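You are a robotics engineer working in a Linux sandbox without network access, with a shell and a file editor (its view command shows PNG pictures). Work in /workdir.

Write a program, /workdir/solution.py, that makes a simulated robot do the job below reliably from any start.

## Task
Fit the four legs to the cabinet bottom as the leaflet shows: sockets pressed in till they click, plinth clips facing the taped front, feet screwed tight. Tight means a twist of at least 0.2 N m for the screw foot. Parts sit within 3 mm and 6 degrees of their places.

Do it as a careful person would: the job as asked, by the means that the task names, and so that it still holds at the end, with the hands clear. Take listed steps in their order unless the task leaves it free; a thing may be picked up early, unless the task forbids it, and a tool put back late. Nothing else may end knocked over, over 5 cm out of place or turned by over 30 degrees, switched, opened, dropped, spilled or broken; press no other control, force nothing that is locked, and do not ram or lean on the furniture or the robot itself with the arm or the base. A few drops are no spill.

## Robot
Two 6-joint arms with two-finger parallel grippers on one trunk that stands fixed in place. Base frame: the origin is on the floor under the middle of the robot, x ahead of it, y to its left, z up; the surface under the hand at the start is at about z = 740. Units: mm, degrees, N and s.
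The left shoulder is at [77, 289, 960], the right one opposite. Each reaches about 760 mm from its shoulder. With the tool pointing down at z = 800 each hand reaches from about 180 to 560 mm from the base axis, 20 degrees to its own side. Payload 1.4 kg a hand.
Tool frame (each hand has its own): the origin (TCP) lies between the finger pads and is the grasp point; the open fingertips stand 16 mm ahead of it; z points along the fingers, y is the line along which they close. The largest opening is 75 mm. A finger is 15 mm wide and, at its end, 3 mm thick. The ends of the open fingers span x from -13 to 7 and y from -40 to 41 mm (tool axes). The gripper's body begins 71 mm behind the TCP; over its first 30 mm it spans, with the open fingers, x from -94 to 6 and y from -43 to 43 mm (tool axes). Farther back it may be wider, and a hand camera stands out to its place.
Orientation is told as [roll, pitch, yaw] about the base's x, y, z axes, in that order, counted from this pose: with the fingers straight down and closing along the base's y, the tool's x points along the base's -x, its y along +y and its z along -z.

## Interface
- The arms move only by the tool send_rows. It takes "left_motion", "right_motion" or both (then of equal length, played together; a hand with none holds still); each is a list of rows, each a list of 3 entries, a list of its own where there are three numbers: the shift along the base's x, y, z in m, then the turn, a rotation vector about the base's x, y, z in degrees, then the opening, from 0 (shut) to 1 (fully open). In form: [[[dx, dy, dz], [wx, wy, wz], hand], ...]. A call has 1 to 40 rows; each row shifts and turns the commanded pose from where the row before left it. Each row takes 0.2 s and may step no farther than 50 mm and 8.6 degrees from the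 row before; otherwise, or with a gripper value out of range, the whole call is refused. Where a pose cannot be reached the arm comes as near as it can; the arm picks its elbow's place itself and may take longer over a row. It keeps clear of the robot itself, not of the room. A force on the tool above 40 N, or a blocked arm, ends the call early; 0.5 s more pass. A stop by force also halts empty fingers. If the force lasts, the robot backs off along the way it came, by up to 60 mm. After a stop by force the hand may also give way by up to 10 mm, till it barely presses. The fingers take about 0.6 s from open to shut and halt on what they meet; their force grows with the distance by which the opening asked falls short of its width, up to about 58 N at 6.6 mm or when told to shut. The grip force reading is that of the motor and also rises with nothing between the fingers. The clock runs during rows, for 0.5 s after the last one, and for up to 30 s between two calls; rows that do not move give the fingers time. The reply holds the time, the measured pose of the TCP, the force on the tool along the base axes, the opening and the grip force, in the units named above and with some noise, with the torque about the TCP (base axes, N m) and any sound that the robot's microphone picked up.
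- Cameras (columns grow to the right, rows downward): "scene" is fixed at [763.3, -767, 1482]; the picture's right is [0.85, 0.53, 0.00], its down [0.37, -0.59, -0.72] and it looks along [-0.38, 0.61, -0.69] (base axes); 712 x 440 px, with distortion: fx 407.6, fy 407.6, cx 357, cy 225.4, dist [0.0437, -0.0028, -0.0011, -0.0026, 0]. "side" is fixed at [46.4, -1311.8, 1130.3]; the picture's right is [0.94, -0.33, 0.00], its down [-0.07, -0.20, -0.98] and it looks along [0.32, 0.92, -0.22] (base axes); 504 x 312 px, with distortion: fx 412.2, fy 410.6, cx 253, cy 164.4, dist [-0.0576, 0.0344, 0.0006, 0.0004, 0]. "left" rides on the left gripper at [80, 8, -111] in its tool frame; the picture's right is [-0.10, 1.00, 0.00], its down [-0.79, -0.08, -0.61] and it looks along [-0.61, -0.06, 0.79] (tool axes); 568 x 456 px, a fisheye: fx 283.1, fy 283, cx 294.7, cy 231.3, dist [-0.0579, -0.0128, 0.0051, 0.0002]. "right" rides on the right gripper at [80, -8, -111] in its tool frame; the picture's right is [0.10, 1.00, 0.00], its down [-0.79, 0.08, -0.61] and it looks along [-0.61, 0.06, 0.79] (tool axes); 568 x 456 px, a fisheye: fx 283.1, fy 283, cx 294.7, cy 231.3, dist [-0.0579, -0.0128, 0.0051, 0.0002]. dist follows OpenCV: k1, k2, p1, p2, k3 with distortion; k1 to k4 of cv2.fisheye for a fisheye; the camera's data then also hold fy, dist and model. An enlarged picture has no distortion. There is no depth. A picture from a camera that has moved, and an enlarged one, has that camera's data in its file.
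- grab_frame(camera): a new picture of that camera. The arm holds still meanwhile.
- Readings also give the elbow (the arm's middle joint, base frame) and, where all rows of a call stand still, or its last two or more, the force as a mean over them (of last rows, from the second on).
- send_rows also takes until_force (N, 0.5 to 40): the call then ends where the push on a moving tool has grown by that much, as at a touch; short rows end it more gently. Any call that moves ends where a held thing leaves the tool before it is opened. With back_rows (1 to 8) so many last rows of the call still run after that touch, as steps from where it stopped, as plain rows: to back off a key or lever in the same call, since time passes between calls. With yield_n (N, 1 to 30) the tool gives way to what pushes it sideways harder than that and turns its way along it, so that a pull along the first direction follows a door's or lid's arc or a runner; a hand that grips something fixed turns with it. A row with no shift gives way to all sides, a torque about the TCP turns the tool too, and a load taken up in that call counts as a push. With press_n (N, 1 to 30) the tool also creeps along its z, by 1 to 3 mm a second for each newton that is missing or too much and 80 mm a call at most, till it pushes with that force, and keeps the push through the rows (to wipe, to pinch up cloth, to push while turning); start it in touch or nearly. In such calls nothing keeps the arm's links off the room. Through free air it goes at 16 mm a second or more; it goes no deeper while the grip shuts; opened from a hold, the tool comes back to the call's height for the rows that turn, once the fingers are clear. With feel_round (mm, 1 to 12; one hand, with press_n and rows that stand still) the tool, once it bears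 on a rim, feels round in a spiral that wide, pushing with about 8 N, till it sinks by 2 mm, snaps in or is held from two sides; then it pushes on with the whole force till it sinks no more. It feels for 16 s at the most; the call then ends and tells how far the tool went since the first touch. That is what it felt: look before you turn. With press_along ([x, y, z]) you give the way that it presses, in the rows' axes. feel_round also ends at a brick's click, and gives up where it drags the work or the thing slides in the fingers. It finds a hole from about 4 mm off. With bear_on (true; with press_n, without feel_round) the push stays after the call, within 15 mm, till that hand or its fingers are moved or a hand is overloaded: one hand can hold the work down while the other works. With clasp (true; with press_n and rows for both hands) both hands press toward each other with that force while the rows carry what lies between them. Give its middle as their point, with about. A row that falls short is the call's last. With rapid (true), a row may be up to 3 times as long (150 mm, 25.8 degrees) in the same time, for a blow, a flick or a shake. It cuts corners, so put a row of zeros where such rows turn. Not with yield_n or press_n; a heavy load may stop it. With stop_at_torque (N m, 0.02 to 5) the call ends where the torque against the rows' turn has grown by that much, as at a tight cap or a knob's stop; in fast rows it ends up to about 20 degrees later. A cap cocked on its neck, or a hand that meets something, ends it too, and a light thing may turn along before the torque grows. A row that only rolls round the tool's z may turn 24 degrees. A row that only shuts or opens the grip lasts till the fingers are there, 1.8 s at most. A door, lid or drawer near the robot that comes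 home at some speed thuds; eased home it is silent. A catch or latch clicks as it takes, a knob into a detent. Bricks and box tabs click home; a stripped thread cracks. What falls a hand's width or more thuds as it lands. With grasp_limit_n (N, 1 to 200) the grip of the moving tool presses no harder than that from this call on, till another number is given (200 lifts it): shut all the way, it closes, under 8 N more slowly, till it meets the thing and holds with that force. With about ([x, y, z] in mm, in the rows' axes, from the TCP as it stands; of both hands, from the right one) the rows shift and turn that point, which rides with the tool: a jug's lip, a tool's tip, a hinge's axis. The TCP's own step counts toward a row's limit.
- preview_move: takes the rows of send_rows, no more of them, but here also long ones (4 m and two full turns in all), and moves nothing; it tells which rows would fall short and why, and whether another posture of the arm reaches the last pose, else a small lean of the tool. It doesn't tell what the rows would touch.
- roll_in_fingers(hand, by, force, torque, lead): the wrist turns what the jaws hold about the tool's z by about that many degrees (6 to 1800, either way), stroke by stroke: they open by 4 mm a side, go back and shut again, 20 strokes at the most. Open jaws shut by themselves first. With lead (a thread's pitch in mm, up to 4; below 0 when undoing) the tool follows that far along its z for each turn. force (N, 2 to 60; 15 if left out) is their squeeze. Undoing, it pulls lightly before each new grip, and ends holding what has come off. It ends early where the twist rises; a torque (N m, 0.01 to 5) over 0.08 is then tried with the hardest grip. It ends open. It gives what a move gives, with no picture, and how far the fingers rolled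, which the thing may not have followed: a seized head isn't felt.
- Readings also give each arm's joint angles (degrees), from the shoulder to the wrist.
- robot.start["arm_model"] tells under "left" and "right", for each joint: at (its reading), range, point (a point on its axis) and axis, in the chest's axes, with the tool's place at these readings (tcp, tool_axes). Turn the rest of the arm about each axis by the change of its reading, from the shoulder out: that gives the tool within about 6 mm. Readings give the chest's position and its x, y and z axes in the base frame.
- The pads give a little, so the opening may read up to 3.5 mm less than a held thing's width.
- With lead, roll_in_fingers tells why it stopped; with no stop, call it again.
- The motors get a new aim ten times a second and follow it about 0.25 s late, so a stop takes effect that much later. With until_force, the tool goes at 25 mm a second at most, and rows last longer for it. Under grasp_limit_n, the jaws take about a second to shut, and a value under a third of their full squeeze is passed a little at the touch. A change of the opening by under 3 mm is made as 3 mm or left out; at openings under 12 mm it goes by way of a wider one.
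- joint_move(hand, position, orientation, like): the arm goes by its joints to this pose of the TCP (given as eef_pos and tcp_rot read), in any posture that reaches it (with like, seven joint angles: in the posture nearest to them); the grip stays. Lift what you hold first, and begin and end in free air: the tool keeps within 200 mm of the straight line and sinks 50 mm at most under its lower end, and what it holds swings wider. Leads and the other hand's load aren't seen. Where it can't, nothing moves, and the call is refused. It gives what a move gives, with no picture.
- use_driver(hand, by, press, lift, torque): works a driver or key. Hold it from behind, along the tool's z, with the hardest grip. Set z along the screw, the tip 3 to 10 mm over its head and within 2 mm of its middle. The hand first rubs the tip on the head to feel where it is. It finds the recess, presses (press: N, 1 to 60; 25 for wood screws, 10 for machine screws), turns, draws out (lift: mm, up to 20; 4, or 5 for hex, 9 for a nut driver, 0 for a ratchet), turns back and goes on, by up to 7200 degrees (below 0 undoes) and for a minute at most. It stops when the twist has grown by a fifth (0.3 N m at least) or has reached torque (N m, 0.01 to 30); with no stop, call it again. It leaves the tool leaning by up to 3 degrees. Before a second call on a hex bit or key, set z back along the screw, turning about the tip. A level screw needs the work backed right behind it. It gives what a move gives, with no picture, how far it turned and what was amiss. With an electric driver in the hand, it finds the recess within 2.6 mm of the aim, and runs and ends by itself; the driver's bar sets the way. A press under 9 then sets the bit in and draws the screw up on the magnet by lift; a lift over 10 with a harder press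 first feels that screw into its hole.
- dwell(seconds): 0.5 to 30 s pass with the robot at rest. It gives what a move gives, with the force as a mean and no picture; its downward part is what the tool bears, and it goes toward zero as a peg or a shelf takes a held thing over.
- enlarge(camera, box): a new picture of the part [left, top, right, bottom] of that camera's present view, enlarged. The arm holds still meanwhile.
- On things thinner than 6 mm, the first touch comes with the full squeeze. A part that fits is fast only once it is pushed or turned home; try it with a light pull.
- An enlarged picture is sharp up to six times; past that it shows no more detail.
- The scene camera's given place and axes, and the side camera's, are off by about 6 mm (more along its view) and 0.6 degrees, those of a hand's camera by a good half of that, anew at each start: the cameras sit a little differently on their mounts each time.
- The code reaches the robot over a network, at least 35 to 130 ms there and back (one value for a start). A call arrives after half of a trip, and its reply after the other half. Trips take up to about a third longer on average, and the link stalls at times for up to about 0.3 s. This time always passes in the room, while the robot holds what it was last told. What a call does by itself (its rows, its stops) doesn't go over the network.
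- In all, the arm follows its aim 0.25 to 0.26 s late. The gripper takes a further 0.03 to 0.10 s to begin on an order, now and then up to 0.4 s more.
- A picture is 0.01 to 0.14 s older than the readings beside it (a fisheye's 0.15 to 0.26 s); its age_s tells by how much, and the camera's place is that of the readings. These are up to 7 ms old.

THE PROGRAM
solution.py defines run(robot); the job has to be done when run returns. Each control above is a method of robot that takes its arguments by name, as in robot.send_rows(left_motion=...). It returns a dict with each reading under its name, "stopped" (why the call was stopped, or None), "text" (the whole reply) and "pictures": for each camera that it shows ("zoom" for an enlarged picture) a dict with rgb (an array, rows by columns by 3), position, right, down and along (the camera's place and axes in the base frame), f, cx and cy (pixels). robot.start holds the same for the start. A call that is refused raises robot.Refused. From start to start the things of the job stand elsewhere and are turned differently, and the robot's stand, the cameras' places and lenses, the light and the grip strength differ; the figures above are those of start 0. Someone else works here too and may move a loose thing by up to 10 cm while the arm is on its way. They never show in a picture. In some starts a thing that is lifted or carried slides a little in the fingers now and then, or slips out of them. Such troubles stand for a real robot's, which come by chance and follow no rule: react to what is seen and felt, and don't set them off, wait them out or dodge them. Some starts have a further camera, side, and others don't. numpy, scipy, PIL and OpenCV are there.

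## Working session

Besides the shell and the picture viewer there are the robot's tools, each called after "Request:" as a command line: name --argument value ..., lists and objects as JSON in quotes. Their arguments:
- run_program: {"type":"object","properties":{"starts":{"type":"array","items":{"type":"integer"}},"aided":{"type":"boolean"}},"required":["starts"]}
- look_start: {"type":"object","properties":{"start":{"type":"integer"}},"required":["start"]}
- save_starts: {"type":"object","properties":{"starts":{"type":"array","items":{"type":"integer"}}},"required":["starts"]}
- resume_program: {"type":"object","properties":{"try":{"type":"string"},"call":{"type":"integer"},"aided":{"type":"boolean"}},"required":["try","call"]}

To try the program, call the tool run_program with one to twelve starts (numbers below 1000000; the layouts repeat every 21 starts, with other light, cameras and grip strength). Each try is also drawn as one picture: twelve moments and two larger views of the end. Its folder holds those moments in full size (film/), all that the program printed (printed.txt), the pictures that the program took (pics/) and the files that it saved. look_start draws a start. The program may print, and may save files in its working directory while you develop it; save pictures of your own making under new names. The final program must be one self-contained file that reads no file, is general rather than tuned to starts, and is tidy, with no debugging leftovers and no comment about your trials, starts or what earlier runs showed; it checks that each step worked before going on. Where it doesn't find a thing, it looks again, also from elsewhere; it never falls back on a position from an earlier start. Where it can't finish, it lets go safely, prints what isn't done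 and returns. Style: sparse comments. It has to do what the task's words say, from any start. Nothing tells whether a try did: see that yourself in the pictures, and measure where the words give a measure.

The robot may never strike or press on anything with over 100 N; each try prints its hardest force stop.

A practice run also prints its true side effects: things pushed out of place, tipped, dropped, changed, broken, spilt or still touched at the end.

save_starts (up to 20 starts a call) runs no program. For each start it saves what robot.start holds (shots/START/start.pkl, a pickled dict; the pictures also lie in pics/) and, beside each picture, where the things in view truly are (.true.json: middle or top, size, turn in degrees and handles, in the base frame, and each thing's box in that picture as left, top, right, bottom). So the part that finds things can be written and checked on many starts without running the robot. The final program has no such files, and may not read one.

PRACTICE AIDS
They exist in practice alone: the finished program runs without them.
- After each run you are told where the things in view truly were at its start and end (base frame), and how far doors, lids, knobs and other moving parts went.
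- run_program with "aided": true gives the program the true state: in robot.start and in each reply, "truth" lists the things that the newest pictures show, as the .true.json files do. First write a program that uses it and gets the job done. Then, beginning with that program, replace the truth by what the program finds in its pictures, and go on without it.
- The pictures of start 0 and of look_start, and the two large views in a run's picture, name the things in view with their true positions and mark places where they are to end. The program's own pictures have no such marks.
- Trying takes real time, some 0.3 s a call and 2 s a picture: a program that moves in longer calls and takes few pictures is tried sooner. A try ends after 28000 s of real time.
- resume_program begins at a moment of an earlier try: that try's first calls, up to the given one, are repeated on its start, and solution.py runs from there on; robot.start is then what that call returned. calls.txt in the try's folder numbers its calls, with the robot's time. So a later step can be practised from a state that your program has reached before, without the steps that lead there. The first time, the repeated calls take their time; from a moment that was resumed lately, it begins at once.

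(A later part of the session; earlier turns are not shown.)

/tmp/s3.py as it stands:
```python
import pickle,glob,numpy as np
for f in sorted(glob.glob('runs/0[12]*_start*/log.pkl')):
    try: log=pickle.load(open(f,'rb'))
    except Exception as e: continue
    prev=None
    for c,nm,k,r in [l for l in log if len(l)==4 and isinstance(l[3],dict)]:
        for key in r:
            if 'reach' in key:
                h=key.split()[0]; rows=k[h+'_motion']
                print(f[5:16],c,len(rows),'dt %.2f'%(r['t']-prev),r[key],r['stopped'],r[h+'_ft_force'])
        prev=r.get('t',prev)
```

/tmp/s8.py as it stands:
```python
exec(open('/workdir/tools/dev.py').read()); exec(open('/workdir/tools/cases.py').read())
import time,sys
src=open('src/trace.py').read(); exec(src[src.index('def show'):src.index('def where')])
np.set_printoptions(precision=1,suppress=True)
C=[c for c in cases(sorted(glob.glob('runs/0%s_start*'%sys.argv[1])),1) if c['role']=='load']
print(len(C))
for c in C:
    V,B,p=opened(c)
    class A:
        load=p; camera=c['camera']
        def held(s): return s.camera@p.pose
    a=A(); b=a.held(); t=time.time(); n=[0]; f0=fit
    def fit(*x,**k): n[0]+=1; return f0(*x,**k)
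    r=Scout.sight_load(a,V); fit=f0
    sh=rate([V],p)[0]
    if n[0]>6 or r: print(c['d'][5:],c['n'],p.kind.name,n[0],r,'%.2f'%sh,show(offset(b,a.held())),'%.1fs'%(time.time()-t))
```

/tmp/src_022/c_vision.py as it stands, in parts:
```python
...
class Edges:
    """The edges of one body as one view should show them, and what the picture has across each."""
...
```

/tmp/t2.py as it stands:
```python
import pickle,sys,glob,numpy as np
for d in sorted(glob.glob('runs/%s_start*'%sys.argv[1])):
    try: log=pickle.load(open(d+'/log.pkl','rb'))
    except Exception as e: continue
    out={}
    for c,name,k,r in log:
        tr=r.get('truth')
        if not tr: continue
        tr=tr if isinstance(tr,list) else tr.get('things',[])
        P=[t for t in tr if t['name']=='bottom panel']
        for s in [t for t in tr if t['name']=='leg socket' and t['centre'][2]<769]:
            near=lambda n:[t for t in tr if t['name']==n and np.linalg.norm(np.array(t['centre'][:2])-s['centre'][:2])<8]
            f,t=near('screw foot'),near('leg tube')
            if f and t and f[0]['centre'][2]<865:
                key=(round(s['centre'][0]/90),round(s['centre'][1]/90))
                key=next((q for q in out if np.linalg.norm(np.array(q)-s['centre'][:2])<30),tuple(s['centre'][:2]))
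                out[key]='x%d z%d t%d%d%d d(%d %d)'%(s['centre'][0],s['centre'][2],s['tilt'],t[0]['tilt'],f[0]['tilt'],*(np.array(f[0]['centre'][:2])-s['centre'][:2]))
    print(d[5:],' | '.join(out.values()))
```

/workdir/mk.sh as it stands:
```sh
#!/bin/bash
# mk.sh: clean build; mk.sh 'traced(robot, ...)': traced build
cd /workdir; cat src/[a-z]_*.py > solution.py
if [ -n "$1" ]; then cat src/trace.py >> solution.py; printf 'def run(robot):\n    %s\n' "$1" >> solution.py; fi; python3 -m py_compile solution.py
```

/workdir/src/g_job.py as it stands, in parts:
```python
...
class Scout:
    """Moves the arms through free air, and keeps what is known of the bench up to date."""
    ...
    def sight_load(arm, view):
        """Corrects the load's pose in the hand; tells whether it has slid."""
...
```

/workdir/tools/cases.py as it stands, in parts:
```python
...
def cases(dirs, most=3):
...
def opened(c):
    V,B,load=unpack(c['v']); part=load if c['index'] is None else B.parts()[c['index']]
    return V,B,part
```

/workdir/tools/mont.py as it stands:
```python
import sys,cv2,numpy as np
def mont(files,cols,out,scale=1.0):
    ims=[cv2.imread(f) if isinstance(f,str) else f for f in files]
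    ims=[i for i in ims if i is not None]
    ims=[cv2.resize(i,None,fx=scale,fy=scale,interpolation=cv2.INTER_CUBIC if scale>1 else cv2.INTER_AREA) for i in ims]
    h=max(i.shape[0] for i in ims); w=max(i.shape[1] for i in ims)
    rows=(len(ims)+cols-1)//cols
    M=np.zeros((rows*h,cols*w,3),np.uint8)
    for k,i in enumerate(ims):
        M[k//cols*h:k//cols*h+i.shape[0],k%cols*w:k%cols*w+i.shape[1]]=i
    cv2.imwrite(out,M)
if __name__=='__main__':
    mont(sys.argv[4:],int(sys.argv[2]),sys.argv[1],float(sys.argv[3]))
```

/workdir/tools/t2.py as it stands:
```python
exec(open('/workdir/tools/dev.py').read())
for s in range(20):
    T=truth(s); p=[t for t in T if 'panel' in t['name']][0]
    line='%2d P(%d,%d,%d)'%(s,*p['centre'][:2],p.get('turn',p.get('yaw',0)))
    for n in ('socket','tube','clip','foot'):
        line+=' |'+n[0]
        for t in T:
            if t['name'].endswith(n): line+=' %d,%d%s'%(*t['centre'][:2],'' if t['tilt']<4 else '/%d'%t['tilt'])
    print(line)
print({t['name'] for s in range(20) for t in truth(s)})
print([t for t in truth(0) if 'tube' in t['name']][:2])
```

```bash
cd /workdir && sed -i "s/camera=c\['camera'\]/camera=c['v']['camera']/; s/)),1) if/)),3) if/" /tmp/s8.py && timeout 560 python3 /tmp/s8.py 22 | head -70
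```

```text
185
022_start21 195 tube 26 True 0.60 [-25.6   0.3  31.4   1.  -36.2   0.5] 0.4s
022_start21 197 tube 26 True 0.56 [-31.6   3.3  33.2  -2.6 -34.6  -0.7] 0.5s
022_start21 199 tube 26 True 0.57 [-32.3   4.   28.5  -1.5 -31.8   1.7] 0.5s
022_start22 97 socket 24 False 0.59 [-0.1 -0.1  0.5  0.4 -0.3 -0. ] 0.6s
022_start23 203 tube 26 False 0.54 [-0.4  0.4  0.2  0.5 -0.4 -0.1] 0.5s
022_start26 151 tube 26 False 0.59 [ 1.1 -0.1  0.4 -0.1  0.3  0.1] 0.5s
022_start33 98 socket 24 False 0.58 [0.4 0.  0.8 0.1 0.2 0. ] 0.6s
022_start37 430 foot 4 True 0.85 [ 2.4  0.4  4.7 -0.   0.2  0.6] 0.1s
```

```bash
cd /workdir && grep -n "def overlay" -A14 tools/dev.py; cat > /tmp/s9.py <<'EOF'
exec(open('/workdir/tools/dev.py').read()); exec(open('/workdir/tools/cases.py').read())
C=[c for c in cases(['runs/022_start21'],3) if c['role']=='load' and c['n'] in (195,199)]
ims=[]
for c in C:
    V,B,p=opened(c)
    class A:
        load=p; camera=c['v']['camera']
        def held(s): return s.camera@p.pose
    Scout.sight_load(A(),V)
    im=(255*(V.raw[:,:,::-1]/255.)**.7).astype(np.uint8).copy()
    e=Edges(V,p,[],1)
    for u in e.uv: x,y=np.rint(u).astype(int); im[y:y+2,x:x+2]=(0,255,0)
    ims.append(cv2.resize(im,(600,600)))
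cv2.imwrite('/tmp/piv.png',np.hstack(ims))
EOF
python3 /tmp/s9.py
```

```text
8:def overlay(view,bodies,others=(),scale=1,gamma=0.7,crop=None):
9-    im=(255*(view.raw[:,:,::-1]/255.)**gamma).astype(np.uint8)
10-    im=cv2.resize(im,None,fx=scale,fy=scale,interpolation=cv2.INTER_CUBIC); alluv=[]
11-    for b in bodies:
12-        e=Edges(view,b,[o for o in list(bodies)+list(others) if o not in view.riders],1)
13-        if e.count:
14-            alluv.append(e.uv)
15-            for u,o in zip(e.uv,e.outer):
16-                x,y=np.rint((u+.5)*scale-.5).astype(int); im[max(y,0):y+2,max(x,0):x+2]=(0,255,0) if o else (255,0,255)
17-    if crop and alluv:
18-        u=np.vstack(alluv)*scale; c=(u.min(0)+u.max(0))/2; r=max((u.max(0)-u.min(0)).max()*.6,30)
19-        im=cv2.warpAffine(im,np.array([[crop/2/r,0,crop/2-c[0]*crop/2/r],[0,crop/2/r,crop/2-c[1]*crop/2/r]]),(crop,crop),flags=cv2.INTER_LINEAR)
20-    return im
21-def truth(s):
22-    th={}
```

View /tmp/piv.png

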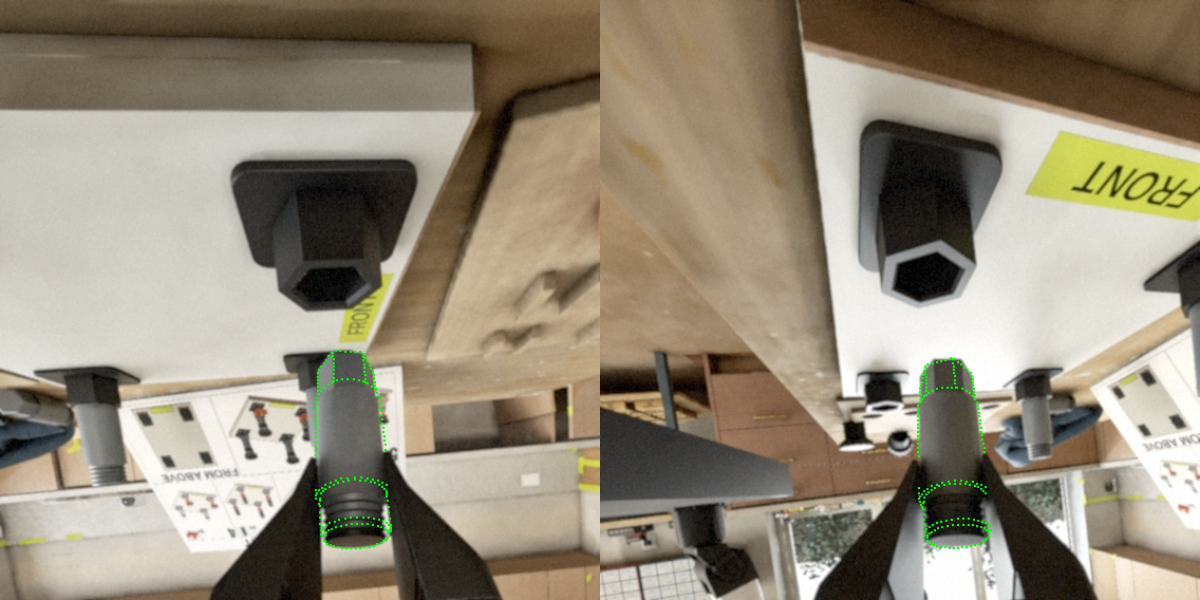

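```bash
cd /workdir && (python3 tools/fake.py 14 > /tmp/f14.txt 2>&1 & python3 tools/fake.py 7 > /tmp/f7.txt 2>&1; wait); tail -n 12 /tmp/f14.txt /tmp/f7.txt; grep -h '>>>' /tmp/fake14/dev.txt /tmp/fake7/dev.txt; grep -c . /tmp/fake14/dev.txt; grep 'turn\|tight' /tmp/fake14/dev.txt | tail -22
```

```text
==> /tmp/f14.txt <==
  !! t555 force [11.4  7.5  6.2 -2.5  3.6  0. ]
  !! t683 force [16.3  5.1  7.3 -1.8  4.5  1.6]
  !! t1006 hand hits clip [520.7 145.7 802.5]
All four legs are fitted.
BAD foot (-92, 104) [-92. 104.  82.] 87.12336247104537 0.9683926931176388
BAD foot (-92, -104) [ -92. -104.   82.] -62.491885526838786 1.626402284950469
END 14 sim 1067 calls 350 pics 98 cpu 129

==> /tmp/f7.txt <==
  !! t192 misses socket [-1.7  1. ] -179.74238663838304
  !! t305 force [12.9 -5.8  2.1  1.7  3.8  0. ]
  !! t615 force [-16.4 -12.4   5.3   2.5  -4.9   3.8]
  !! t813 force [ 39.6 -28.4   8.7   4.1  11.2   7.7]
  !! t1006 force [10.6 -6.3  5.4  1.7  2.9  0. ]
  !! t1177 hand hits clip [410.4 119.9 804.5]
All four legs are fitted.
BAD foot (92, -104) [  92. -104.   82.] -114.42661646667759 0.9774450717980416
BAD foot (-92, -104) [ -92. -104.   82.] -164.17951780027758 1.13090992115412
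BAD foot (92, 104) [ 92. 104.  82.] -155.8744931213001 3.7752771771717413
BAD foot (-92, 104) [-92. 104.  82.] -165.20344682994914 7.6917533043818125
END 7 sim 1196 calls 409 pics 103 cpu 137
 263  554 >>>   !! t555 force [11.4  7.5  6.2 -2.5  3.6  0. ]
 292  683 >>>   !! t683 force [16.3  5.1  7.3 -1.8  4.5  1.6]
 382 1006 >>>   !! t1006 hand hits clip [520.7 145.7 802.5]
 408 1067 >>> All four legs are fitted.
 408 1067 >>> BAD foot (-92, 104) [-92. 104.  82.] 87.12336247104537 0.9683926931176388
 408 1067 >>> BAD foot (-92, -104) [ -92. -104.   82.] -62.491885526838786 1.626402284950469
 408 1067 >>> END 14 sim 1067 calls 350 pics 98 cpu 129
  82  131 >>>   !! t132 unsteady socket [ 0.4 -0.   0.9]
 109  192 >>>   !! t192 misses socket [-1.7  1. ] -179.74238663838304
 168  305 >>>   !! t305 force [12.9 -5.8  2.1  1.7  3.8  0. ]
 293  614 >>>   !! t615 force [-16.4 -12.4   5.3   2.5  -4.9   3.8]
 357  812 >>>   !! t813 force [ 39.6 -28.4   8.7   4.1  11.2   7.7]
 418 1004 >>>   !! t1006 force [10.6 -6.3  5.4  1.7  2.9  0. ]
 463 1176 >>>   !! t1177 hand hits clip [410.4 119.9 804.5]
 472 1196 >>> All four legs are fitted.
 472 1196 >>> BAD foot (92, -104) [  92. -104.   82.] -114.42661646667759 0.9774450717980416
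 472 1196 >>> BAD foot (-92, -104) [ -92. -104.   82.] -164.17951780027758 1.13090992115412
 472 1196 >>> BAD foot (92, 104) [ 92. 104.  82.] -155.8744931213001 3.7752771771717413
 472 1196 >>> BAD foot (-92, 104) [-92. 104.  82.] -165.20344682994914 7.6917533043818125
 472 1196 >>> END 7 sim 1196 calls 409 pics 103 cpu 137
342
 329  829    turn 31 [   0.7 -169.8] F[0 0 0] T0.00 w55.9
 330  831    turn 64 [ -0.2 -20.9] F[0 0 0] T0.43 w55.9
 331  832    turn 1 [-0.1  0. ] F[0 0 0] T0.82 w55.9
 332  837  tight True 0.0
 352  874    turn 25 [ -2.1 169.3] F[0 0 0] T0.00 w55.8
 353  881    turn 31 [   0.1 -169.3] F[0 0 0] T0.00 w55.9
 354  887    turn 25 [ -2.2 169.2] F[0 0 0] T0.00 w55.9
 355  895    turn 32 [  -0.  -169.2] F[0 0 0] T0.00 w55.9
 356  901    turn 25 [ -2.1 169.2] F[0 0 0] T0.00 w55.9
 357  909    turn 32 [  -0.  -169.2] F[0 0 0] T0.00 w55.9
 358  914    turn 25 [ -2.1 169.2] F[0 0 0] T0.00 w55.9
 359  922    turn 32 [  -0.  -169.2] F[0 0 0] T0.00 w55.8
 360  928    turn 25 [ -2.1 169.2] F[0 0 0] T0.00 w55.8
 361  936    turn 32 [  -0.  -169.2] F[0 0 0] T0.00 w55.8
 362  940    turn 18 [  -1.5 -137.9] F[0 0 0] T0.00 w55.8
 363  945    turn 18 [ -0.7 -52.9] F[0 0 0] T0.00 w55.8
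 364  952    turn 32 [   0.1 -169.2] F[0 0 0] T0.00 w55.9
 366  967    turn 64 [ -2.2 169.3] F[0 0 0] T0.00 w55.9
 367  974    turn 31 [   0.6 -169.3] F[0 0 0] T0.00 w55.9
 368  976    turn 64 [ -0.2 -19.9] F[0 0 0] T0.61 w55.9
 369  978    turn 1 [0. 0.] F[0 0 0] T0.97 w55.9
 370  982  tight True 0.0
```

```bash
cd /workdir && grep -n -B8 -A6 't813 force' /tmp/fake7/dev.txt; sed -n 131,150p tools/fake.py
```

```text
287- 353  788    turn 19 [ 0.3 90.1] F[0 0 0] T0.00 w55.9
288- 353  788  squeeze True F[0 0 0] T0.00 w55.9
289- 354  795    turn 31 [ -1.3 -90.1] F[0 0 0] T0.00 w55.9
290- 355  800    turn 19 [ 0.3 90.1] F[0 0 0] T0.00 w55.9
291- 355  800  squeeze True F[0 0 0] T0.00 w55.9
292- 356  807    turn 31 [ -1.3 -90.1] F[0 0 0] T0.00 w55.9
293- 357  812    turn 19 [ 0.7 90.1] F[0 0 0] T0.00 w55.9
294- 357  812  squeeze True F[0 0 0] T0.00 w55.9
295: 357  812 >>>   !! t813 force [ 39.6 -28.4   8.7   4.1  11.2   7.7]
296- 358  813    ! torque 
297- 358  813    turn 31 [ 0. -2.] F[0 0 0] T7.69 w55.9
298- 359  815  release None F[0 0 0] T5.93 w55.9
299- 360  819  tight True 0.0
300- 361  819  fitted True [ 0.6 -0.2 -0.4  0.  -0.1 -7.3] 0.97 
301- 361  819 == foot (92, -104) real 109
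                    if m.any() and np.ptp(X[m,1])>a.w and abs(tool[2,3]-p.middle()[2])<60:
                        a.w=np.ptp(X[m,1])-1.3; a.part=p; a.held_=inv(tool)@p.pose
                        if not p.leg: a.held_[1,3]-=(X[m,1].max()+X[m,1].min())/2; s.lifts+=1
            if a.part and a.part.kind is FOOT and a.part.screw>20 and not hasattr(a.part,'shook'):
                a.part.shook=1
                for c in s.parts:
                    if c.kind is CLIP and c.leg==a.part.leg: c.pose=c.pose@turn(EZ,s.rng.choice([-1,1])*s.rng.uniform(5,14)*DEG)
            for c in s.parts:
                if c.kind is CLIP and c.leg and a.w<1 and norm(c.pose[:3,3]-tool[:3,3])<70:
                    for k in np.arange(0,20,.25)[:,None]*(1,-1):
                        ok=[x for x in k if SHUT.distance(apply(inv(tool)@c.pose@turn(EZ,x*DEG),c.shape.points)).min()>0]
                        if ok: c.pose=c.pose@turn(EZ,ok[0]*DEG); break
                    else: s.warn('jam')
            pts=apply(tool,hand_points(a.w+1.5))
            for b in s.parts+[s.panel]:
                if b is not a.part and norm(b.pose[:3,3]-tool[:3,3])<400:
                    if b.shape.distance(apply(inv(b.pose),pts)).min()<-.5: s.warn('hand hits '+(b.kind.name if b is not s.panel else 'panel'),tool[:3,3])
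                    if a.part and not a.part.leg and b.shape.distance(apply(inv(b.pose)@a.part.pose,a.part.kind.filling)).min()<-1.5: s.warn('load hits '+(b.kind.name if b is not s.panel else 'panel'),tool[:3,3])
            X=apply(inv(s.leaflet),pts)
            if ((1.8*X[:,0]>X[:,2])&(abs(X[:,1])<210)).any(): s.warn('leaflet/table')
```

```bash
cd /workdir && ./mk.sh 'traced(robot)' && rm -rf /tmp/src_025 && cp -r src /tmp/src_025
```

```text
(no output)
```

Request:
run_program --starts '[45,46,47,48,49,51,52,55,56,57,59,60]' --aided true

```text
start 45: the program ran to its end; ended at 1332 s after 513 calls; force stops 0; side effects: none; picture: runs/025_start45/film.png
truly, at the start (base frame, mm): bottom panel middle [468.0, 3.0, 749.0], turned -81.0 degrees; leg tube middle [339.0, -245.0, 797.0], turned -90.0 degrees; leg tube middle [407.0, -313.0, 797.0], turned 91.0 degrees; leg tube middle [633.0, -332.0, 788.0], turned 148.0 degrees; leg tube middle [631.0, -296.0, 756.0], turned -85.0 degrees; plinth clip middle [341.0, 389.0, 759.0], turned -99.0 degrees; plinth clip middle [326.0, 296.0, 759.0], turned -99.0 degrees; leg socket middle [532.0, 360.0, 770.0], turned -99.0 degrees; leg socket middle [517.0, 266.0, 770.0], turned -99.0 degrees; leg socket middle [435.0, 375.0, 770.0], turned -99.0 degrees; leg socket middle [428.0, 267.0, 770.0], turned 127.0 degrees; screw foot middle [316.0, -351.0, 771.0], turned 41.0 degrees; screw foot middle [402.0, -391.0, 771.0], turned -90.0 degrees; screw foot middle [468.0, -325.0, 771.0], turned -90.0 degrees; screw foot middle [486.0, -506.0, 762.0], turned -57.0 degrees; leg board middle [435.0, -310.0, 749.0], turned -90.0 degrees
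truly, at the end (base frame, mm): bottom panel middle [467.0, 4.0, 749.0], turned -81.0 degrees; leg tube middle [556.0, 110.0, 810.0], turned -23.0 degrees; leg tube middle [583.0, -71.0, 810.0], turned 161.0 degrees; leg tube middle [378.0, -103.0, 810.0], turned -142.0 degrees; leg tube middle [350.0, 78.0, 810.0], turned -141.0 degrees; plinth clip middle [345.0, 77.0, 796.0], turned -81.0 degrees; plinth clip middle [372.0, -104.0, 796.0], turned -82.0 degrees; leg socket middle [584.0, -71.0, 767.0], turned -81.0 degrees; leg socket middle [350.0, 79.0, 767.0], turned -81.0 degrees; leg socket middle [556.0, 110.0, 767.0], turned -81.0 degrees; leg socket middle [378.0, -103.0, 767.0], turned 99.0 degrees; screw foot middle [350.0, 78.0, 862.0], turned -165.0 degrees; screw foot middle [556.0, 110.0, 862.0], turned -70.0 degrees; screw foot middle [378.0, -103.0, 862.0], turned -43.0 degrees; screw foot middle [583.0, -71.0, 863.0], turned 9.0 degrees; socket board middle [433.0, 314.0, 750.0], turned -99.0 degrees
All four legs are fitted.

start 46: the program ran to its end; ended at 1231 s after 479 calls; force stops 0; side effects: none; picture: runs/025_start46/film.png
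truly, at the start (base frame, mm): bottom panel middle [455.0, -19.0, 749.0], turned -81.0 degrees; leg tube middle [340.0, -254.0, 797.0], turned -90.0 degrees; leg tube middle [404.0, -254.0, 797.0], turned -90.0 degrees; leg tube middle [468.0, -255.0, 797.0], turned -90.0 degrees; leg tube middle [554.0, -305.0, 797.0], turned -134.0 degrees; plinth clip middle [362.0, 332.0, 759.0], turned -76.0 degrees; plinth clip middle [385.0, 240.0, 759.0], turned -76.0 degrees; leg socket middle [586.0, 377.0, 767.0], turned 10.0 degrees; leg socket middle [572.0, 286.0, 770.0], turned -76.0 degrees; leg socket middle [481.0, 354.0, 770.0], turned 82.0 degrees; leg socket middle [477.0, 263.0, 770.0], turned -76.0 degrees; screw foot middle [313.0, -358.0, 771.0], turned 81.0 degrees; screw foot middle [402.0, -400.0, 771.0], turned -90.0 degrees; screw foot middle [468.0, -335.0, 771.0], turned -90.0 degrees; screw foot middle [476.0, -469.0, 764.0], turned 165.0 degrees; leg board middle [435.0, -319.0, 749.0], turned -90.0 degrees
truly, at the end (base frame, mm): bottom panel middle [454.0, -19.0, 749.0], turned -81.0 degrees; leg tube middle [338.0, 57.0, 810.0], turned -79.0 degrees; leg tube middle [365.0, -125.0, 810.0], turned -82.0 degrees; leg tube middle [571.0, -94.0, 811.0], turned -79.0 degrees; leg tube middle [544.0, 88.0, 810.0], turned -139.0 degrees; plinth clip middle [333.0, 56.0, 796.0], turned -80.0 degrees; plinth clip middle [360.0, -126.0, 796.0], turned -82.0 degrees; leg socket middle [338.0, 57.0, 767.0], turned -82.0 degrees; leg socket middle [571.0, -94.0, 767.0], turned -81.0 degrees; leg socket middle [365.0, -125.0, 767.0], turned 99.0 degrees; leg socket middle [543.0, 88.0, 767.0], turned -81.0 degrees; screw foot middle [338.0, 57.0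, 862.0], turned -179.0 degrees; screw foot middle [365.0, -125.0, 862.0], turned -69.0 degrees; screw foot middle [571.0, -93.0, 863.0], turned -7.0 degrees; screw foot middle [544.0, 88.0, 862.0], turned -52.0 degrees; leg board middle [435.0, -319.0, 749.0], turned -90.0 degrees
All four legs are fitted.

start 47: the program ran to its end; ended at 1325 s after 519 calls; force stops 0; side effects: none; picture: runs/025_start47/film.png
truly, at the start (base frame, mm): bottom panel middle [495.0, 54.0, 749.0], turned -74.0 degrees; leg tube middle [389.0, -195.0, 797.0], turned -90.0 degrees; leg tube middle [330.0, -220.0, 788.0], turned 85.0 degrees; leg tube middle [437.0, -265.0, 797.0], turned -70.0 degrees; leg tube middle [679.0, -199.0, 788.0], turned -135.0 degrees; plinth clip middle [385.0, 415.0, 759.0], turned -83.0 degrees; plinth clip middle [397.0, 321.0, 759.0], turned -83.0 degrees; leg socket middle [576.0, 439.0, 770.0], turned -83.0 degrees; leg socket middle [588.0, 345.0, 770.0], turned -83.0 degrees; leg socket middle [479.0, 427.0, 770.0], turned -83.0 degrees; leg socket middle [491.0, 333.0, 770.0], turned -83.0 degrees; screw foot middle [362.0, -300.0, 771.0], turned 140.0 degrees; screw foot middle [462.0, -449.0, 762.0], turned 92.0 degrees; screw foot middle [518.0, -275.0, 771.0], turned -90.0 degrees; screw foot middle [524.0, -403.0, 764.0], turned -24.0 degrees; leg board middle [485.0, -260.0, 749.0], turned -90.0 degrees
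truly, at the end (base frame, mm): bottom panel middle [494.0, 52.0, 749.0], turned -74.0 degrees; leg tube middle [567.0, 170.0, 810.0], turned -73.0 degrees; leg tube middle [619.0, -6.0, 811.0], turned 107.0 degrees; leg tube middle [420.0, -65.0, 810.0], turned -73.0 degrees; leg tube middle [368.0, 112.0, 810.0], turned -75.0 degrees; plinth clip middle [415.0, -66.0, 796.0], turned -74.0 degrees; plinth clip middle [363.0, 111.0, 796.0], turned -77.0 degrees; leg socket middle [368.0, 111.0, 767.0], turned 106.0 degrees; leg socket middle [420.0, -65.0, 767.0], turned -74.0 degrees; leg socket middle [567.0, 170.0, 767.0], turned -74.0 degrees; leg socket middle [619.0, -6.0, 767.0], turned -74.0 degrees; screw foot middle [567.0, 170.0, 862.0], turned -156.0 degrees; screw foot middle [420.0, -65.0, 862.0], turned 140.0 degrees; screw foot middle [619.0, -6.0, 863.0], turned -81.0 degrees; screw foot middle [368.0, 112.0, 863.0], turned 118.0 degrees; socket board middle [494.0, 368.0, 750.0], turned -83.0 degrees
All four legs are fitted.

start 48: the program ran to its end; ended at 1290 s after 499 calls; force stops 0; side effects: none; picture: runs/025_start48/film.png
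truly, at the start (base frame, mm): bottom panel middle [472.0, 24.0, 749.0], turned -85.0 degrees; leg tube middle [389.0, -195.0, 797.0], turned -90.0 degrees; leg tube middle [453.0, -195.0, 797.0], turned -90.0 degrees; leg tube middle [517.0, -195.0, 797.0], turned -90.0 degrees; leg tube middle [696.0, -208.0, 756.0], turned -98.0 degrees; plinth clip middle [380.0, 377.0, 759.0], turned -85.0 degrees; plinth clip middle [389.0, 283.0, 759.0], turned -85.0 degrees; leg socket middle [572.0, 395.0, 770.0], turned -85.0 degrees; leg socket middle [581.0, 301.0, 770.0], turned -85.0 degrees; leg socket middle [475.0, 386.0, 770.0], turned -85.0 degrees; leg socket middle [484.0, 292.0, 770.0], turned -85.0 degrees; screw foot middle [362.0, -265.0, 771.0], turned -30.0 degrees; screw foot middle [584.0, -443.0, 762.0], turned -1.0 degrees; screw foot middle [518.0, -275.0, 771.0], turned -90.0 degrees; screw foot middle [584.0, -341.0, 771.0], turned -90.0 degrees; socket board middle [488.0, 327.0, 750.0], turned -85.0 degrees
truly, at the end (base frame, mm): bottom panel middle [470.0, 26.0, 749.0], turned -86.0 degrees; leg tube middle [580.0, -58.0, 810.0], turned -146.0 degrees; leg tube middle [567.0, 125.0, 810.0], turned -85.0 degrees; leg tube middle [372.0, -73.0, 810.0], turned -83.0 degrees; leg tube middle [360.0, 111.0, 810.0], turned -148.0 degrees; plinth clip middle [366.0, -73.0, 796.0], turned -85.0 degrees; plinth clip middle [355.0, 111.0, 796.0], turned -87.0 degrees; leg socket middle [372.0, -73.0, 767.0], turned -86.0 degrees; leg socket middle [360.0, 111.0, 767.0], turned -86.0 degrees; leg socket middle [567.0, 125.0, 767.0], turned -86.0 degrees; leg socket middle [580.0, -58.0, 767.0], turned -86.0 degrees; screw foot middle [567.0,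 125.0, 862.0], turned 41.0 degrees; screw foot middle [360.0, 112.0, 863.0], turned 77.0 degrees; screw foot middle [579.0, -58.0, 862.0], turned -20.0 degrees; screw foot middle [372.0, -73.0, 862.0], turned -32.0 degrees; socket board middle [488.0, 327.0, 750.0], turned -85.0 degrees
All four legs are fitted.

start 49: the program ran to its end; ended at 1421 s after 567 calls; force stops 0; side effects: none; picture: runs/025_start49/film.png
truly, at the start (base frame, mm): bottom panel middle [539.0, 3.0, 749.0], turned -87.0 degrees; leg tube middle [389.0, -245.0, 797.0], turned -90.0 degrees; leg tube middle [453.0, -321.0, 797.0], turned -165.0 degrees; leg tube middle [327.0, -241.0, 788.0], turned -107.0 degrees; leg tube middle [701.0, -247.0, 756.0], turned 89.0 degrees; plinth clip middle [426.0, 360.0, 759.0], turned -85.0 degrees; plinth clip middle [434.0, 266.0, 759.0], turned -85.0 degrees; leg socket middle [618.0, 378.0, 770.0], turned -85.0 degrees; leg socket middle [626.0, 283.0, 770.0], turned -85.0 degrees; leg socket middle [505.0, 382.0, 770.0], turned 136.0 degrees; leg socket middle [529.0, 274.0, 770.0], turned -85.0 degrees; screw foot middle [351.0, -389.0, 771.0], turned -49.0 degrees; screw foot middle [489.0, -405.0, 771.0], turned -179.0 degrees; screw foot middle [518.0, -325.0, 771.0], turned -90.0 degrees; screw foot middle [518.0, -518.0, 762.0], turned -169.0 degrees; leg board middle [485.0, -310.0, 749.0], turned -90.0 degrees
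truly, at the end (base frame, mm): bottom panel middle [537.0, 1.0, 749.0], turned -87.0 degrees; leg tube middle [437.0, -95.0, 810.0], turned -87.0 degrees; leg tube middle [646.0, -86.0, 810.0], turned -147.0 degrees; leg tube middle [637.0, 98.0, 810.0], turned -87.0 degrees; leg tube middle [429.0, 89.0, 810.0], turned 93.0 degrees; plinth clip middle [432.0, -96.0, 796.0], turned -87.0 degrees; plinth clip middle [423.0, 88.0, 796.0], turned -87.0 degrees; leg socket middle [438.0, -95.0, 767.0], turned -87.0 degrees; leg socket middle [429.0, 88.0, 767.0], turned -87.0 degrees; leg socket middle [646.0, -86.0, 767.0], turned 93.0 degrees; leg socket middle [637.0, 98.0, 767.0], turned -87.0 degrees; screw foot middle [437.0, -95.0, 862.0], turned -59.0 degrees; screw foot middle [637.0, 98.0, 862.0], turned -147.0 degrees; screw foot middle [429.0, 89.0, 862.0], turned -44.0 degrees; screw foot middle [646.0, -86.0, 862.0], turned -124.0 degrees; leg board middle [485.0, -310.0, 749.0], turned -90.0 degrees
All four legs are fitted.

start 51: the program ran to its end; ended at 1307 s after 514 calls; force stops 0; side effects: none; picture: runs/025_start51/film.png
truly, at the start (base frame, mm): bottom panel middle [517.0, 52.0, 749.0], turned 78.0 degrees; leg tube middle [389.0, -195.0, 797.0], turned -90.0 degrees; leg tube middle [435.0, -271.0, 797.0], turned 132.0 degrees; leg tube middle [603.0, -278.0, 797.0], turned -96.0 degrees; leg tube middle [684.0, -211.0, 788.0], turned -16.0 degrees; plinth clip middle [370.0, 408.0, 759.0], turned -104.0 degrees; plinth clip middle [370.0, 322.0, 759.0], turned -95.0 degrees; leg socket middle [569.0, 402.0, 770.0], turned -95.0 degrees; leg socket middle [562.0, 307.0, 770.0], turned -95.0 degrees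; leg socket middle [472.0, 409.0, 770.0], turned -95.0 degrees; leg socket middle [464.0, 315.0, 770.0], turned -95.0 degrees; screw foot middle [352.0, -304.0, 771.0], turned 44.0 degrees; screw foot middle [452.0, -341.0, 771.0], turned -90.0 degrees; screw foot middle [518.0, -275.0, 771.0], turned -90.0 degrees; screw foot middle [542.0, -360.0, 771.0], turned -125.0 degrees; socket board middle [475.0, 349.0, 750.0], turned -95.0 degrees
truly, at the end (base frame, mm): bottom panel middle [517.0, 52.0, 749.0], turned 78.0 degrees; leg tube middle [637.0, 120.0, 810.0], turned -44.0 degrees; leg tube middle [434.0, 164.0, 810.0], turned 136.0 degrees; leg tube middle [598.0, -60.0, 810.0], turned -99.0 degrees; leg tube middle [395.0, -16.0, 810.0], turned 20.0 degrees; plinth clip middle [604.0, -61.0, 796.0], turned 76.0 degrees; plinth clip middle [643.0, 119.0, 796.0], turned 78.0 degrees; leg socket middle [599.0, -60.0, 767.0], turned -102.0 degrees; leg socket middle [638.0, 120.0, 767.0], turned -102.0 degrees; leg socket middle [395.0, -16.0, 767.0], turned -102.0 degrees; leg socket middle [434.0, 164.0, 767.0], turned -102.0 degrees; screw foot middle [637.0, 120.0, 862.0], turned 113.0 degrees; screw foot middle [395.0, -16.0, 862.0], turned -52.0 degrees; screw foot middle [434.0, 164.0, 862.0], turned -40.0 degrees; screw foot middle [598.0, -60.0, 862.0], turned -82.0 degrees; socket board middle [475.0, 349.0, 750.0], turned -95.0 degrees
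All four legs are fitted.

start 52: the program ran to its end; ended at 1326 s after 512 calls; force stops 0; side effects: none; picture: runs/025_start52/film.png
truly, at the start (base frame, mm): bottom panel middle [433.0, -17.0, 749.0], turned -84.0 degrees; leg tube middle [276.0, -225.0, 788.0], turned -112.0 degrees; leg tube middle [402.0, -293.0, 797.0], turned 100.0 degrees; leg tube middle [630.0, -363.0, 788.0], turned 35.0 degrees; leg tube middle [639.0, -258.0, 756.0], turned 90.0 degrees; plinth clip middle [337.0, 361.0, 759.0], turned -85.0 degrees; plinth clip middle [345.0, 266.0, 759.0], turned -85.0 degrees; leg socket middle [529.0, 377.0, 770.0], turned -85.0 degrees; leg socket middle [537.0, 282.0, 770.0], turned -85.0 degrees; leg socket middle [432.0, 369.0, 770.0], turned -85.0 degrees; leg socket middle [439.0, 274.0, 770.0], turned -85.0 degrees; screw foot middle [336.0, -325.0, 771.0], turned -90.0 degrees; screw foot middle [392.0, -450.0, 762.0], turned 169.0 degrees; screw foot middle [468.0, -325.0, 771.0], turned -90.0 degrees; screw foot middle [530.0, -428.0, 771.0], turned -82.0 degrees; socket board middle [444.0, 310.0, 750.0], turned -85.0 degrees
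truly, at the end (base frame, mm): bottom panel middle [433.0, -18.0, 749.0], turned -85.0 degrees; leg tube middle [528.0, 84.0, 810.0], turned -82.0 degrees; leg tube middle [545.0, -99.0, 810.0], turned 155.0 degrees; leg tube middle [338.0, -119.0, 810.0], turned 157.0 degrees; leg tube middle [320.0, 64.0, 810.0], turned -27.0 degrees; plinth clip middle [314.0, 64.0, 796.0], turned -85.0 degrees; plinth clip middle [332.0, -119.0, 796.0], turned -85.0 degrees; leg socket middle [321.0, 64.0, 767.0], turned -85.0 degrees; leg socket middle [338.0, -119.0, 767.0], turned -85.0 degrees; leg socket middle [528.0, 84.0, 767.0], turned -85.0 degrees; leg socket middle [545.0, -99.0, 767.0], turned -85.0 degrees; screw foot middle [320.0, 64.0, 862.0], turned -68.0 degrees; screw foot middle [528.0, 84.0, 862.0], turned -154.0 degrees; screw foot middle [338.0, -119.0, 862.0], turned -69.0 degrees; screw foot middle [545.0, -99.0, 862.0], turned -25.0 degrees; leg board middle [435.0, -310.0, 749.0], turned -90.0 degrees
All four legs are fitted.

start 55: the program ran to its end; ended at 1357 s after 535 calls; force stops 0; side effects: none; picture: runs/025_start55/film.png
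truly, at the start (base frame, mm): bottom panel middle [535.0, 52.0, 749.0], turned -104.0 degrees; leg tube middle [389.0, -195.0, 797.0], turned -90.0 degrees; leg tube middle [535.0, -311.0, 797.0], turned -97.0 degrees; leg tube middle [484.0, -252.0, 797.0], turned 9.0 degrees; leg tube middle [678.0, -206.0, 788.0], turned -136.0 degrees; plinth clip middle [387.0, 405.0, 759.0], turned -85.0 degrees; plinth clip middle [395.0, 310.0, 759.0], turned -85.0 degrees; leg socket middle [579.0, 423.0, 770.0], turned -85.0 degrees; leg socket middle [587.0, 328.0, 770.0], turned -85.0 degrees; leg socket middle [481.0, 414.0, 770.0], turned -85.0 degrees; leg socket middle [490.0, 319.0, 770.0], turned -85.0 degrees; screw foot middle [386.0, -275.0, 771.0], turned -90.0 degrees; screw foot middle [452.0, -341.0, 771.0], turned -90.0 degrees; screw foot middle [646.0, -313.0, 764.0], turned -121.0 degrees; screw foot middle [560.0, -468.0, 762.0], turned -88.0 degrees; socket board middle [494.0, 355.0, 750.0], turned -85.0 degrees
truly, at the end (base frame, mm): bottom panel middle [533.0, 53.0, 749.0], turned -104.0 degrees; leg tube middle [655.0, 119.0, 810.0], turned -42.0 degrees; leg tube middle [612.0, -60.0, 810.0], turned -101.0 degrees; leg tube middle [453.0, 168.0, 810.0], turned 18.0 degrees; leg tube middle [410.0, -12.0, 810.0], turned -105.0 degrees; plinth clip middle [405.0, -11.0, 796.0], turned -103.0 degrees; plinth clip middle [447.0, 169.0, 796.0], turned -104.0 degrees; leg socket middle [612.0, -60.0, 767.0], turned -104.0 degrees; leg socket middle [655.0, 118.0, 767.0], turned -104.0 degrees; leg socket middle [410.0, -12.0, 767.0], turned -104.0 degrees; leg socket middle [453.0, 167.0, 767.0], turned -104.0 degrees; screw foot middle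 [655.0, 119.0, 862.0], turned -24.0 degrees; screw foot middle [453.0, 168.0, 862.0], turned -13.0 degrees; screw foot middle [410.0, -12.0, 862.0], turned -168.0 degrees; screw foot middle [612.0, -60.0, 862.0], turned -24.0 degrees; socket board middle [494.0, 355.0, 750.0], turned -85.0 degrees
All four legs are fitted.

start 56: the program ran to its end; ended at 1334 s after 513 calls; force stops 0; side effects: none; picture: runs/025_start56/film.png
truly, at the start (base frame, mm): bottom panel middle [385.0, 47.0, 749.0], turned 92.0 degrees; leg tube middle [289.0, -195.0, 797.0], turned -90.0 degrees; leg tube middle [343.0, -254.0, 797.0], turned 173.0 degrees; leg tube middle [542.0, -321.0, 788.0], turned 55.0 degrees; leg tube middle [498.0, -152.0, 797.0], turned 128.0 degrees; plinth clip middle [287.0, 437.0, 759.0], turned 111.0 degrees; plinth clip middle [290.0, 327.0, 759.0], turned -88.0 degrees; leg socket middle [480.0, 428.0, 770.0], turned -88.0 degrees; leg socket middle [483.0, 333.0, 770.0], turned -88.0 degrees; leg socket middle [393.0, 416.0, 770.0], turned 5.0 degrees; leg socket middle [385.0, 330.0, 770.0], turned -88.0 degrees; screw foot middle [248.0, -261.0, 771.0], turned -107.0 degrees; screw foot middle [382.0, -376.0, 771.0], turned 164.0 degrees; screw foot middle [418.0, -275.0, 771.0], turned -90.0 degrees; screw foot middle [464.0, -374.0, 771.0], turned -79.0 degrees; socket board middle [392.0, 366.0, 750.0], turned -88.0 degrees
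truly, at the end (base frame, mm): bottom panel middle [385.0, 47.0, 749.0], turned 92.0 degrees; leg tube middle [486.0, 142.0, 810.0], turned -30.0 degrees; leg tube middle [284.0, -48.0, 810.0], turned 152.0 degrees; leg tube middle [278.0, 136.0, 810.0], turned 91.0 degrees; leg tube middle [491.0, -42.0, 810.0], turned 154.0 degrees; plinth clip middle [492.0, 142.0, 795.0], turned 92.0 degrees; plinth clip middle [497.0, -42.0, 796.0], turned 93.0 degrees; leg socket middle [284.0, -48.0, 767.0], turned -88.0 degrees; leg socket middle [491.0, -42.0, 767.0], turned -88.0 degrees; leg socket middle [486.0, 142.0, 767.0], turned 92.0 degrees; leg socket middle [278.0, 136.0, 767.0], turned -88.0 degrees; screw foot middle [283.0, -48.0, 862.0], turned 66.0 degrees; screw foot middle [278.0, 136.0, 862.0], turned -105.0 degrees; screw foot middle [491.0, -41.0, 863.0], turned -95.0 degrees; screw foot middle [486.0, 142.0, 862.0], turned -41.0 degrees; socket board middle [392.0, 366.0, 750.0], turned -88.0 degrees
All four legs are fitted.

start 57: the program ran to its end; ended at 1356 s after 524 calls; force stops 0; side effects: none; picture: runs/025_start57/film.png
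truly, at the start (base frame, mm): bottom panel middle [521.0, -3.0, 749.0], turned -82.0 degrees; leg tube middle [389.0, -245.0, 797.0], turned -90.0 degrees; leg tube middle [453.0, -245.0, 797.0], turned -90.0 degrees; leg tube middle [517.0, -245.0, 797.0], turned -90.0 degrees; leg tube middle [682.0, -231.0, 756.0], turned -93.0 degrees; plinth clip middle [410.0, 350.0, 759.0], turned -82.0 degrees; plinth clip middle [423.0, 256.0, 759.0], turned -82.0 degrees; leg socket middle [601.0, 377.0, 770.0], turned -82.0 degrees; leg socket middle [610.0, 270.0, 770.0], turned 52.0 degrees; leg socket middle [504.0, 364.0, 770.0], turned -82.0 degrees; leg socket middle [517.0, 270.0, 770.0], turned -82.0 degrees; screw foot middle [363.0, -318.0, 771.0], turned 61.0 degrees; screw foot middle [452.0, -391.0, 771.0], turned -90.0 degrees; screw foot middle [561.0, -345.0, 771.0], turned 112.0 degrees; screw foot middle [587.0, -478.0, 762.0], turned 123.0 degrees; leg board middle [485.0, -310.0, 749.0], turned -90.0 degrees
truly, at the end (base frame, mm): bottom panel middle [520.0, -4.0, 749.0], turned -82.0 degrees; leg tube middle [635.0, -81.0, 810.0], turned -143.0 degrees; leg tube middle [609.0, 102.0, 810.0], turned -22.0 degrees; leg tube middle [429.0, -109.0, 810.0], turned -79.0 degrees; leg tube middle [404.0, 73.0, 810.0], turned -139.0 degrees; plinth clip middle [398.0, 73.0, 796.0], turned -85.0 degrees; plinth clip middle [423.0, -110.0, 796.0], turned -82.0 degrees; leg socket middle [429.0, -109.0, 767.0], turned -82.0 degrees; leg socket middle [404.0, 73.0, 767.0], turned -82.0 degrees; leg socket middle [609.0, 102.0, 767.0], turned -82.0 degrees; leg socket middle [635.0, -81.0, 767.0], turned -82.0 degrees; screw foot middle [609.0, 102.0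, 862.0], turned 118.0 degrees; screw foot middle [429.0, -109.0, 862.0], turned -22.0 degrees; screw foot middle [404.0, 74.0, 862.0], turned -173.0 degrees; screw foot middle [635.0, -81.0, 862.0], turned 162.0 degrees; leg board middle [485.0, -310.0, 749.0], turned -90.0 degrees
All four legs are fitted.

start 59: the program ran to its end; ended at 1473 s after 574 calls; force stops 0; side effects: none; picture: runs/025_start59/film.png
truly, at the start (base frame, mm): bottom panel middle [535.0, 11.0, 749.0], turned -93.0 degrees; leg tube middle [396.0, -249.0, 797.0], turned -6.0 degrees; leg tube middle [503.0, -245.0, 797.0], turned -90.0 degrees; leg tube middle [439.0, -379.0, 797.0], turned 179.0 degrees; leg tube middle [714.0, -170.0, 788.0], turned 52.0 degrees; plinth clip middle [460.0, 379.0, 759.0], turned -97.0 degrees; plinth clip middle [448.0, 285.0, 759.0], turned -97.0 degrees; leg socket middle [702.0, 363.0, 763.0], turned -106.0 degrees; leg socket middle [668.0, 232.0, 767.0], turned -59.0 degrees; leg socket middle [554.0, 367.0, 770.0], turned -97.0 degrees; leg socket middle [542.0, 272.0, 770.0], turned -97.0 degrees; screw foot middle [637.0, -341.0, 771.0], turned 5.0 degrees; screw foot middle [518.0, -451.0, 762.0], turned 130.0 degrees; screw foot middle [550.0, -330.0, 771.0], turned 26.0 degrees; screw foot middle [615.0, -519.0, 762.0], turned -72.0 degrees; leg board middle [535.0, -310.0, 749.0], turned -90.0 degrees
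truly, at the end (base frame, mm): bottom panel middle [536.0, 10.0, 749.0], turned -93.0 degrees; leg tube middle [644.0, 97.0, 810.0], turned 28.0 degrees; leg tube middle [635.0, -87.0, 810.0], turned -91.0 degrees; leg tube middle [436.0, 108.0, 810.0], turned -152.0 degrees; leg tube middle [427.0, -76.0, 810.0], turned 28.0 degrees; plinth clip middle [421.0, -76.0, 796.0], turned -93.0 degrees; plinth clip middle [430.0, 108.0, 796.0], turned -93.0 degrees; leg socket middle [427.0, -76.0, 767.0], turned -93.0 degrees; leg socket middle [436.0, 108.0, 767.0], turned -93.0 degrees; leg socket middle [644.0, 97.0, 767.0], turned -93.0 degrees; leg socket middle [634.0, -87.0, 767.0], turned -93.0 degrees; screw foot middle [436.0, 108.0, 862.0], turned 85.0 degrees; screw foot middle [643.0, 97.0, 862.0], turned -159.0 degrees; screw foot middle [635.0, -87.0, 862.0], turned 60.0 degrees; screw foot middle [427.0, -77.0, 862.0], turned 0.0 degrees; leg board middle [535.0, -310.0, 749.0], turned -90.0 degrees
All four legs are fitted.

start 60: the program ran to its end; ended at 1434 s after 550 calls; force stops 0; side effects: none; picture: runs/025_start60/film.png
truly, at the start (base frame, mm): bottom panel middle [530.0, -61.0, 749.0], turned -92.0 degrees; leg tube middle [389.0, -295.0, 797.0], turned -90.0 degrees; leg tube middle [453.0, -295.0, 797.0], turned -90.0 degrees; leg tube middle [397.0, -436.0, 797.0], turned 76.0 degrees; leg tube middle [642.0, -356.0, 788.0], turned -93.0 degrees; plinth clip middle [393.0, 323.0, 759.0], turned -90.0 degrees; plinth clip middle [394.0, 228.0, 759.0], turned -90.0 degrees; leg socket middle [602.0, 335.0, 770.0], turned -76.0 degrees; leg socket middle [595.0, 211.0, 770.0], turned -48.0 degrees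; leg socket middle [488.0, 324.0, 770.0], turned -90.0 degrees; leg socket middle [489.0, 229.0, 770.0], turned -90.0 degrees; screw foot middle [386.0, -375.0, 771.0], turned -90.0 degrees; screw foot middle [489.0, -555.0, 762.0], turned 103.0 degrees; screw foot middle [474.0, -401.0, 771.0], turned 162.0 degrees; screw foot middle [584.0, -441.0, 771.0], turned -90.0 degrees; socket board middle [496.0, 264.0, 750.0], turned -90.0 degrees
truly, at the end (base frame, mm): bottom panel middle [527.0, -62.0, 749.0], turned -93.0 degrees; leg tube middle [427.0, 35.0, 810.0], turned -33.0 degrees; leg tube middle [626.0, -159.0, 810.0], turned -91.0 degrees; leg tube middle [418.0, -149.0, 810.0], turned 27.0 degrees; leg tube middle [635.0, 25.0, 811.0], turned -33.0 degrees; plinth clip middle [421.0, 35.0, 796.0], turned -92.0 degrees; plinth clip middle [412.0, -148.0, 796.0], turned -93.0 degrees; leg socket middle [418.0, -149.0, 767.0], turned -93.0 degrees; leg socket middle [427.0, 35.0, 767.0], turned -93.0 degrees; leg socket middle [626.0, -159.0, 767.0], turned -93.0 degrees; leg socket middle [635.0, 25.0, 768.0], turned -93.0 degrees; screw foot middle [418.0, -150.0, 862.0], turned 18.0 degrees; screw foot middle [625.0, -159.0, 862.0], turned 152.0 degrees; screw foot middle [427.0, 35.0, 862.0], turned -111.0 degrees; screw foot middle [635.0, 26.0, 863.0], turned -52.0 degrees; leg board middle [485.0, -360.0, 749.0], turned -90.0 degrees
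All four legs are fitted.
```

```bash
cd /workdir; python3 /tmp/t2.py 025; grep '>>>' runs/025_start*/dev.txt | grep -v 'All four' | cut -c5-170; python3 /tmp/s3.py | grep ^025 | cut -c1-200; grep -h '   !' runs/025_start*/dev.txt | cut -c14-80 | sed 's/row [0-9]*//' | sort | uniq -c | sort -rn | head
```

```text
025_start45 x584 z767 t000 d(-1 0) | x556 z767 t000 d(0 0) | x378 z767 t000 d(0 0) | x350 z767 t000 d(0 -1)
025_start46 x571 z767 t000 d(0 1) | x543 z767 t000 d(1 0) | x365 z767 t000 d(0 0) | x338 z767 t000 d(0 0)
025_start47 x619 z767 t000 d(0 0) | x567 z767 t000 d(0 0) | x420 z767 t000 d(0 0) | x368 z767 t111 d(0 1)
025_start48 x580 z767 t000 d(-1 0) | x567 z767 t000 d(0 0) | x372 z767 t000 d(0 0) | x360 z767 t111 d(0 1)
025_start49 x646 z767 t000 d(0 0) | x637 z767 t000 d(0 0) | x438 z767 t000 d(-1 0) | x429 z767 t000 d(0 1)
025_start51 x638 z767 t000 d(-1 0) | x599 z767 t000 d(-1 0) | x434 z767 t000 d(0 0) | x395 z767 t000 d(0 0)
025_start52 x545 z767 t000 d(0 0) | x528 z767 t000 d(0 0) | x338 z767 t000 d(0 0) | x321 z767 t000 d(-1 0)
025_start55 x655 z767 t000 d(0 1) | x612 z767 t000 d(0 0) | x453 z767 t000 d(0 1) | x410 z767 t000 d(0 0)
025_start56 x486 z767 t000 d(0 0) | x491 z767 t000 d(0 1) | x278 z767 t000 d(0 0) | x284 z767 t000 d(-1 0)
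025_start57 x635 z767 t000 d(0 0) | x609 z767 t000 d(0 0) | x429 z767 t000 d(0 0) | x404 z767 t000 d(0 1)
025_start59 x644 z767 t000 d(-1 0) | x634 z767 t000 d(1 0) | x436 z767 t000 d(0 0) | x427 z767 t000 d(0 -1)
025_start60 x635 z768 t000 d(0 1) | x626 z767 t000 d(-1 0) | x427 z767 t000 d(0 0) | x418 z767 t111 d(0 -1)
/025_start46/dev.txt: 399  996 >>> foot at (-92, -104): it is not where it was.
/025_start49/dev.txt: 127  264 >>> socket at (92, -104): it is not where it was.
/025_start51/dev.txt: 349  743 >>> foot at (-92, -104): it lies differently in the fingers.
/025_start52/dev.txt: 111  218 >>> socket at (92, -104): it lies differently in the fingers.
/025_start52/dev.txt: 148  283 >>> tube at (92, 104): it lies differently in the fingers.
/025_start55/dev.txt: 447 1103 >>> foot at (92, -104): it lies differently in the fingers.
/025_start55/dev.txt: 463 1136 >>> foot at (92, -104): the grasp missed.
/025_start56/dev.txt: 214  401 >>> clip at (92, -104): it is not where it was.
/025_start60/dev.txt: 191  386 >>> tube at (92, 104): it lies differently in the fingers.
/025_start60/dev.txt: 248  483 >>> clip at (-92, -104): it lies differently in the fingers.
     47 ! None snap
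     33 ! stopped in  (right hand): the torque grew by the amount ask
     23 ! stopped in  (left hand): the torque grew by the amount aske
      1 ! stopped in  (right hand): the arm was blocked; the commanded
```

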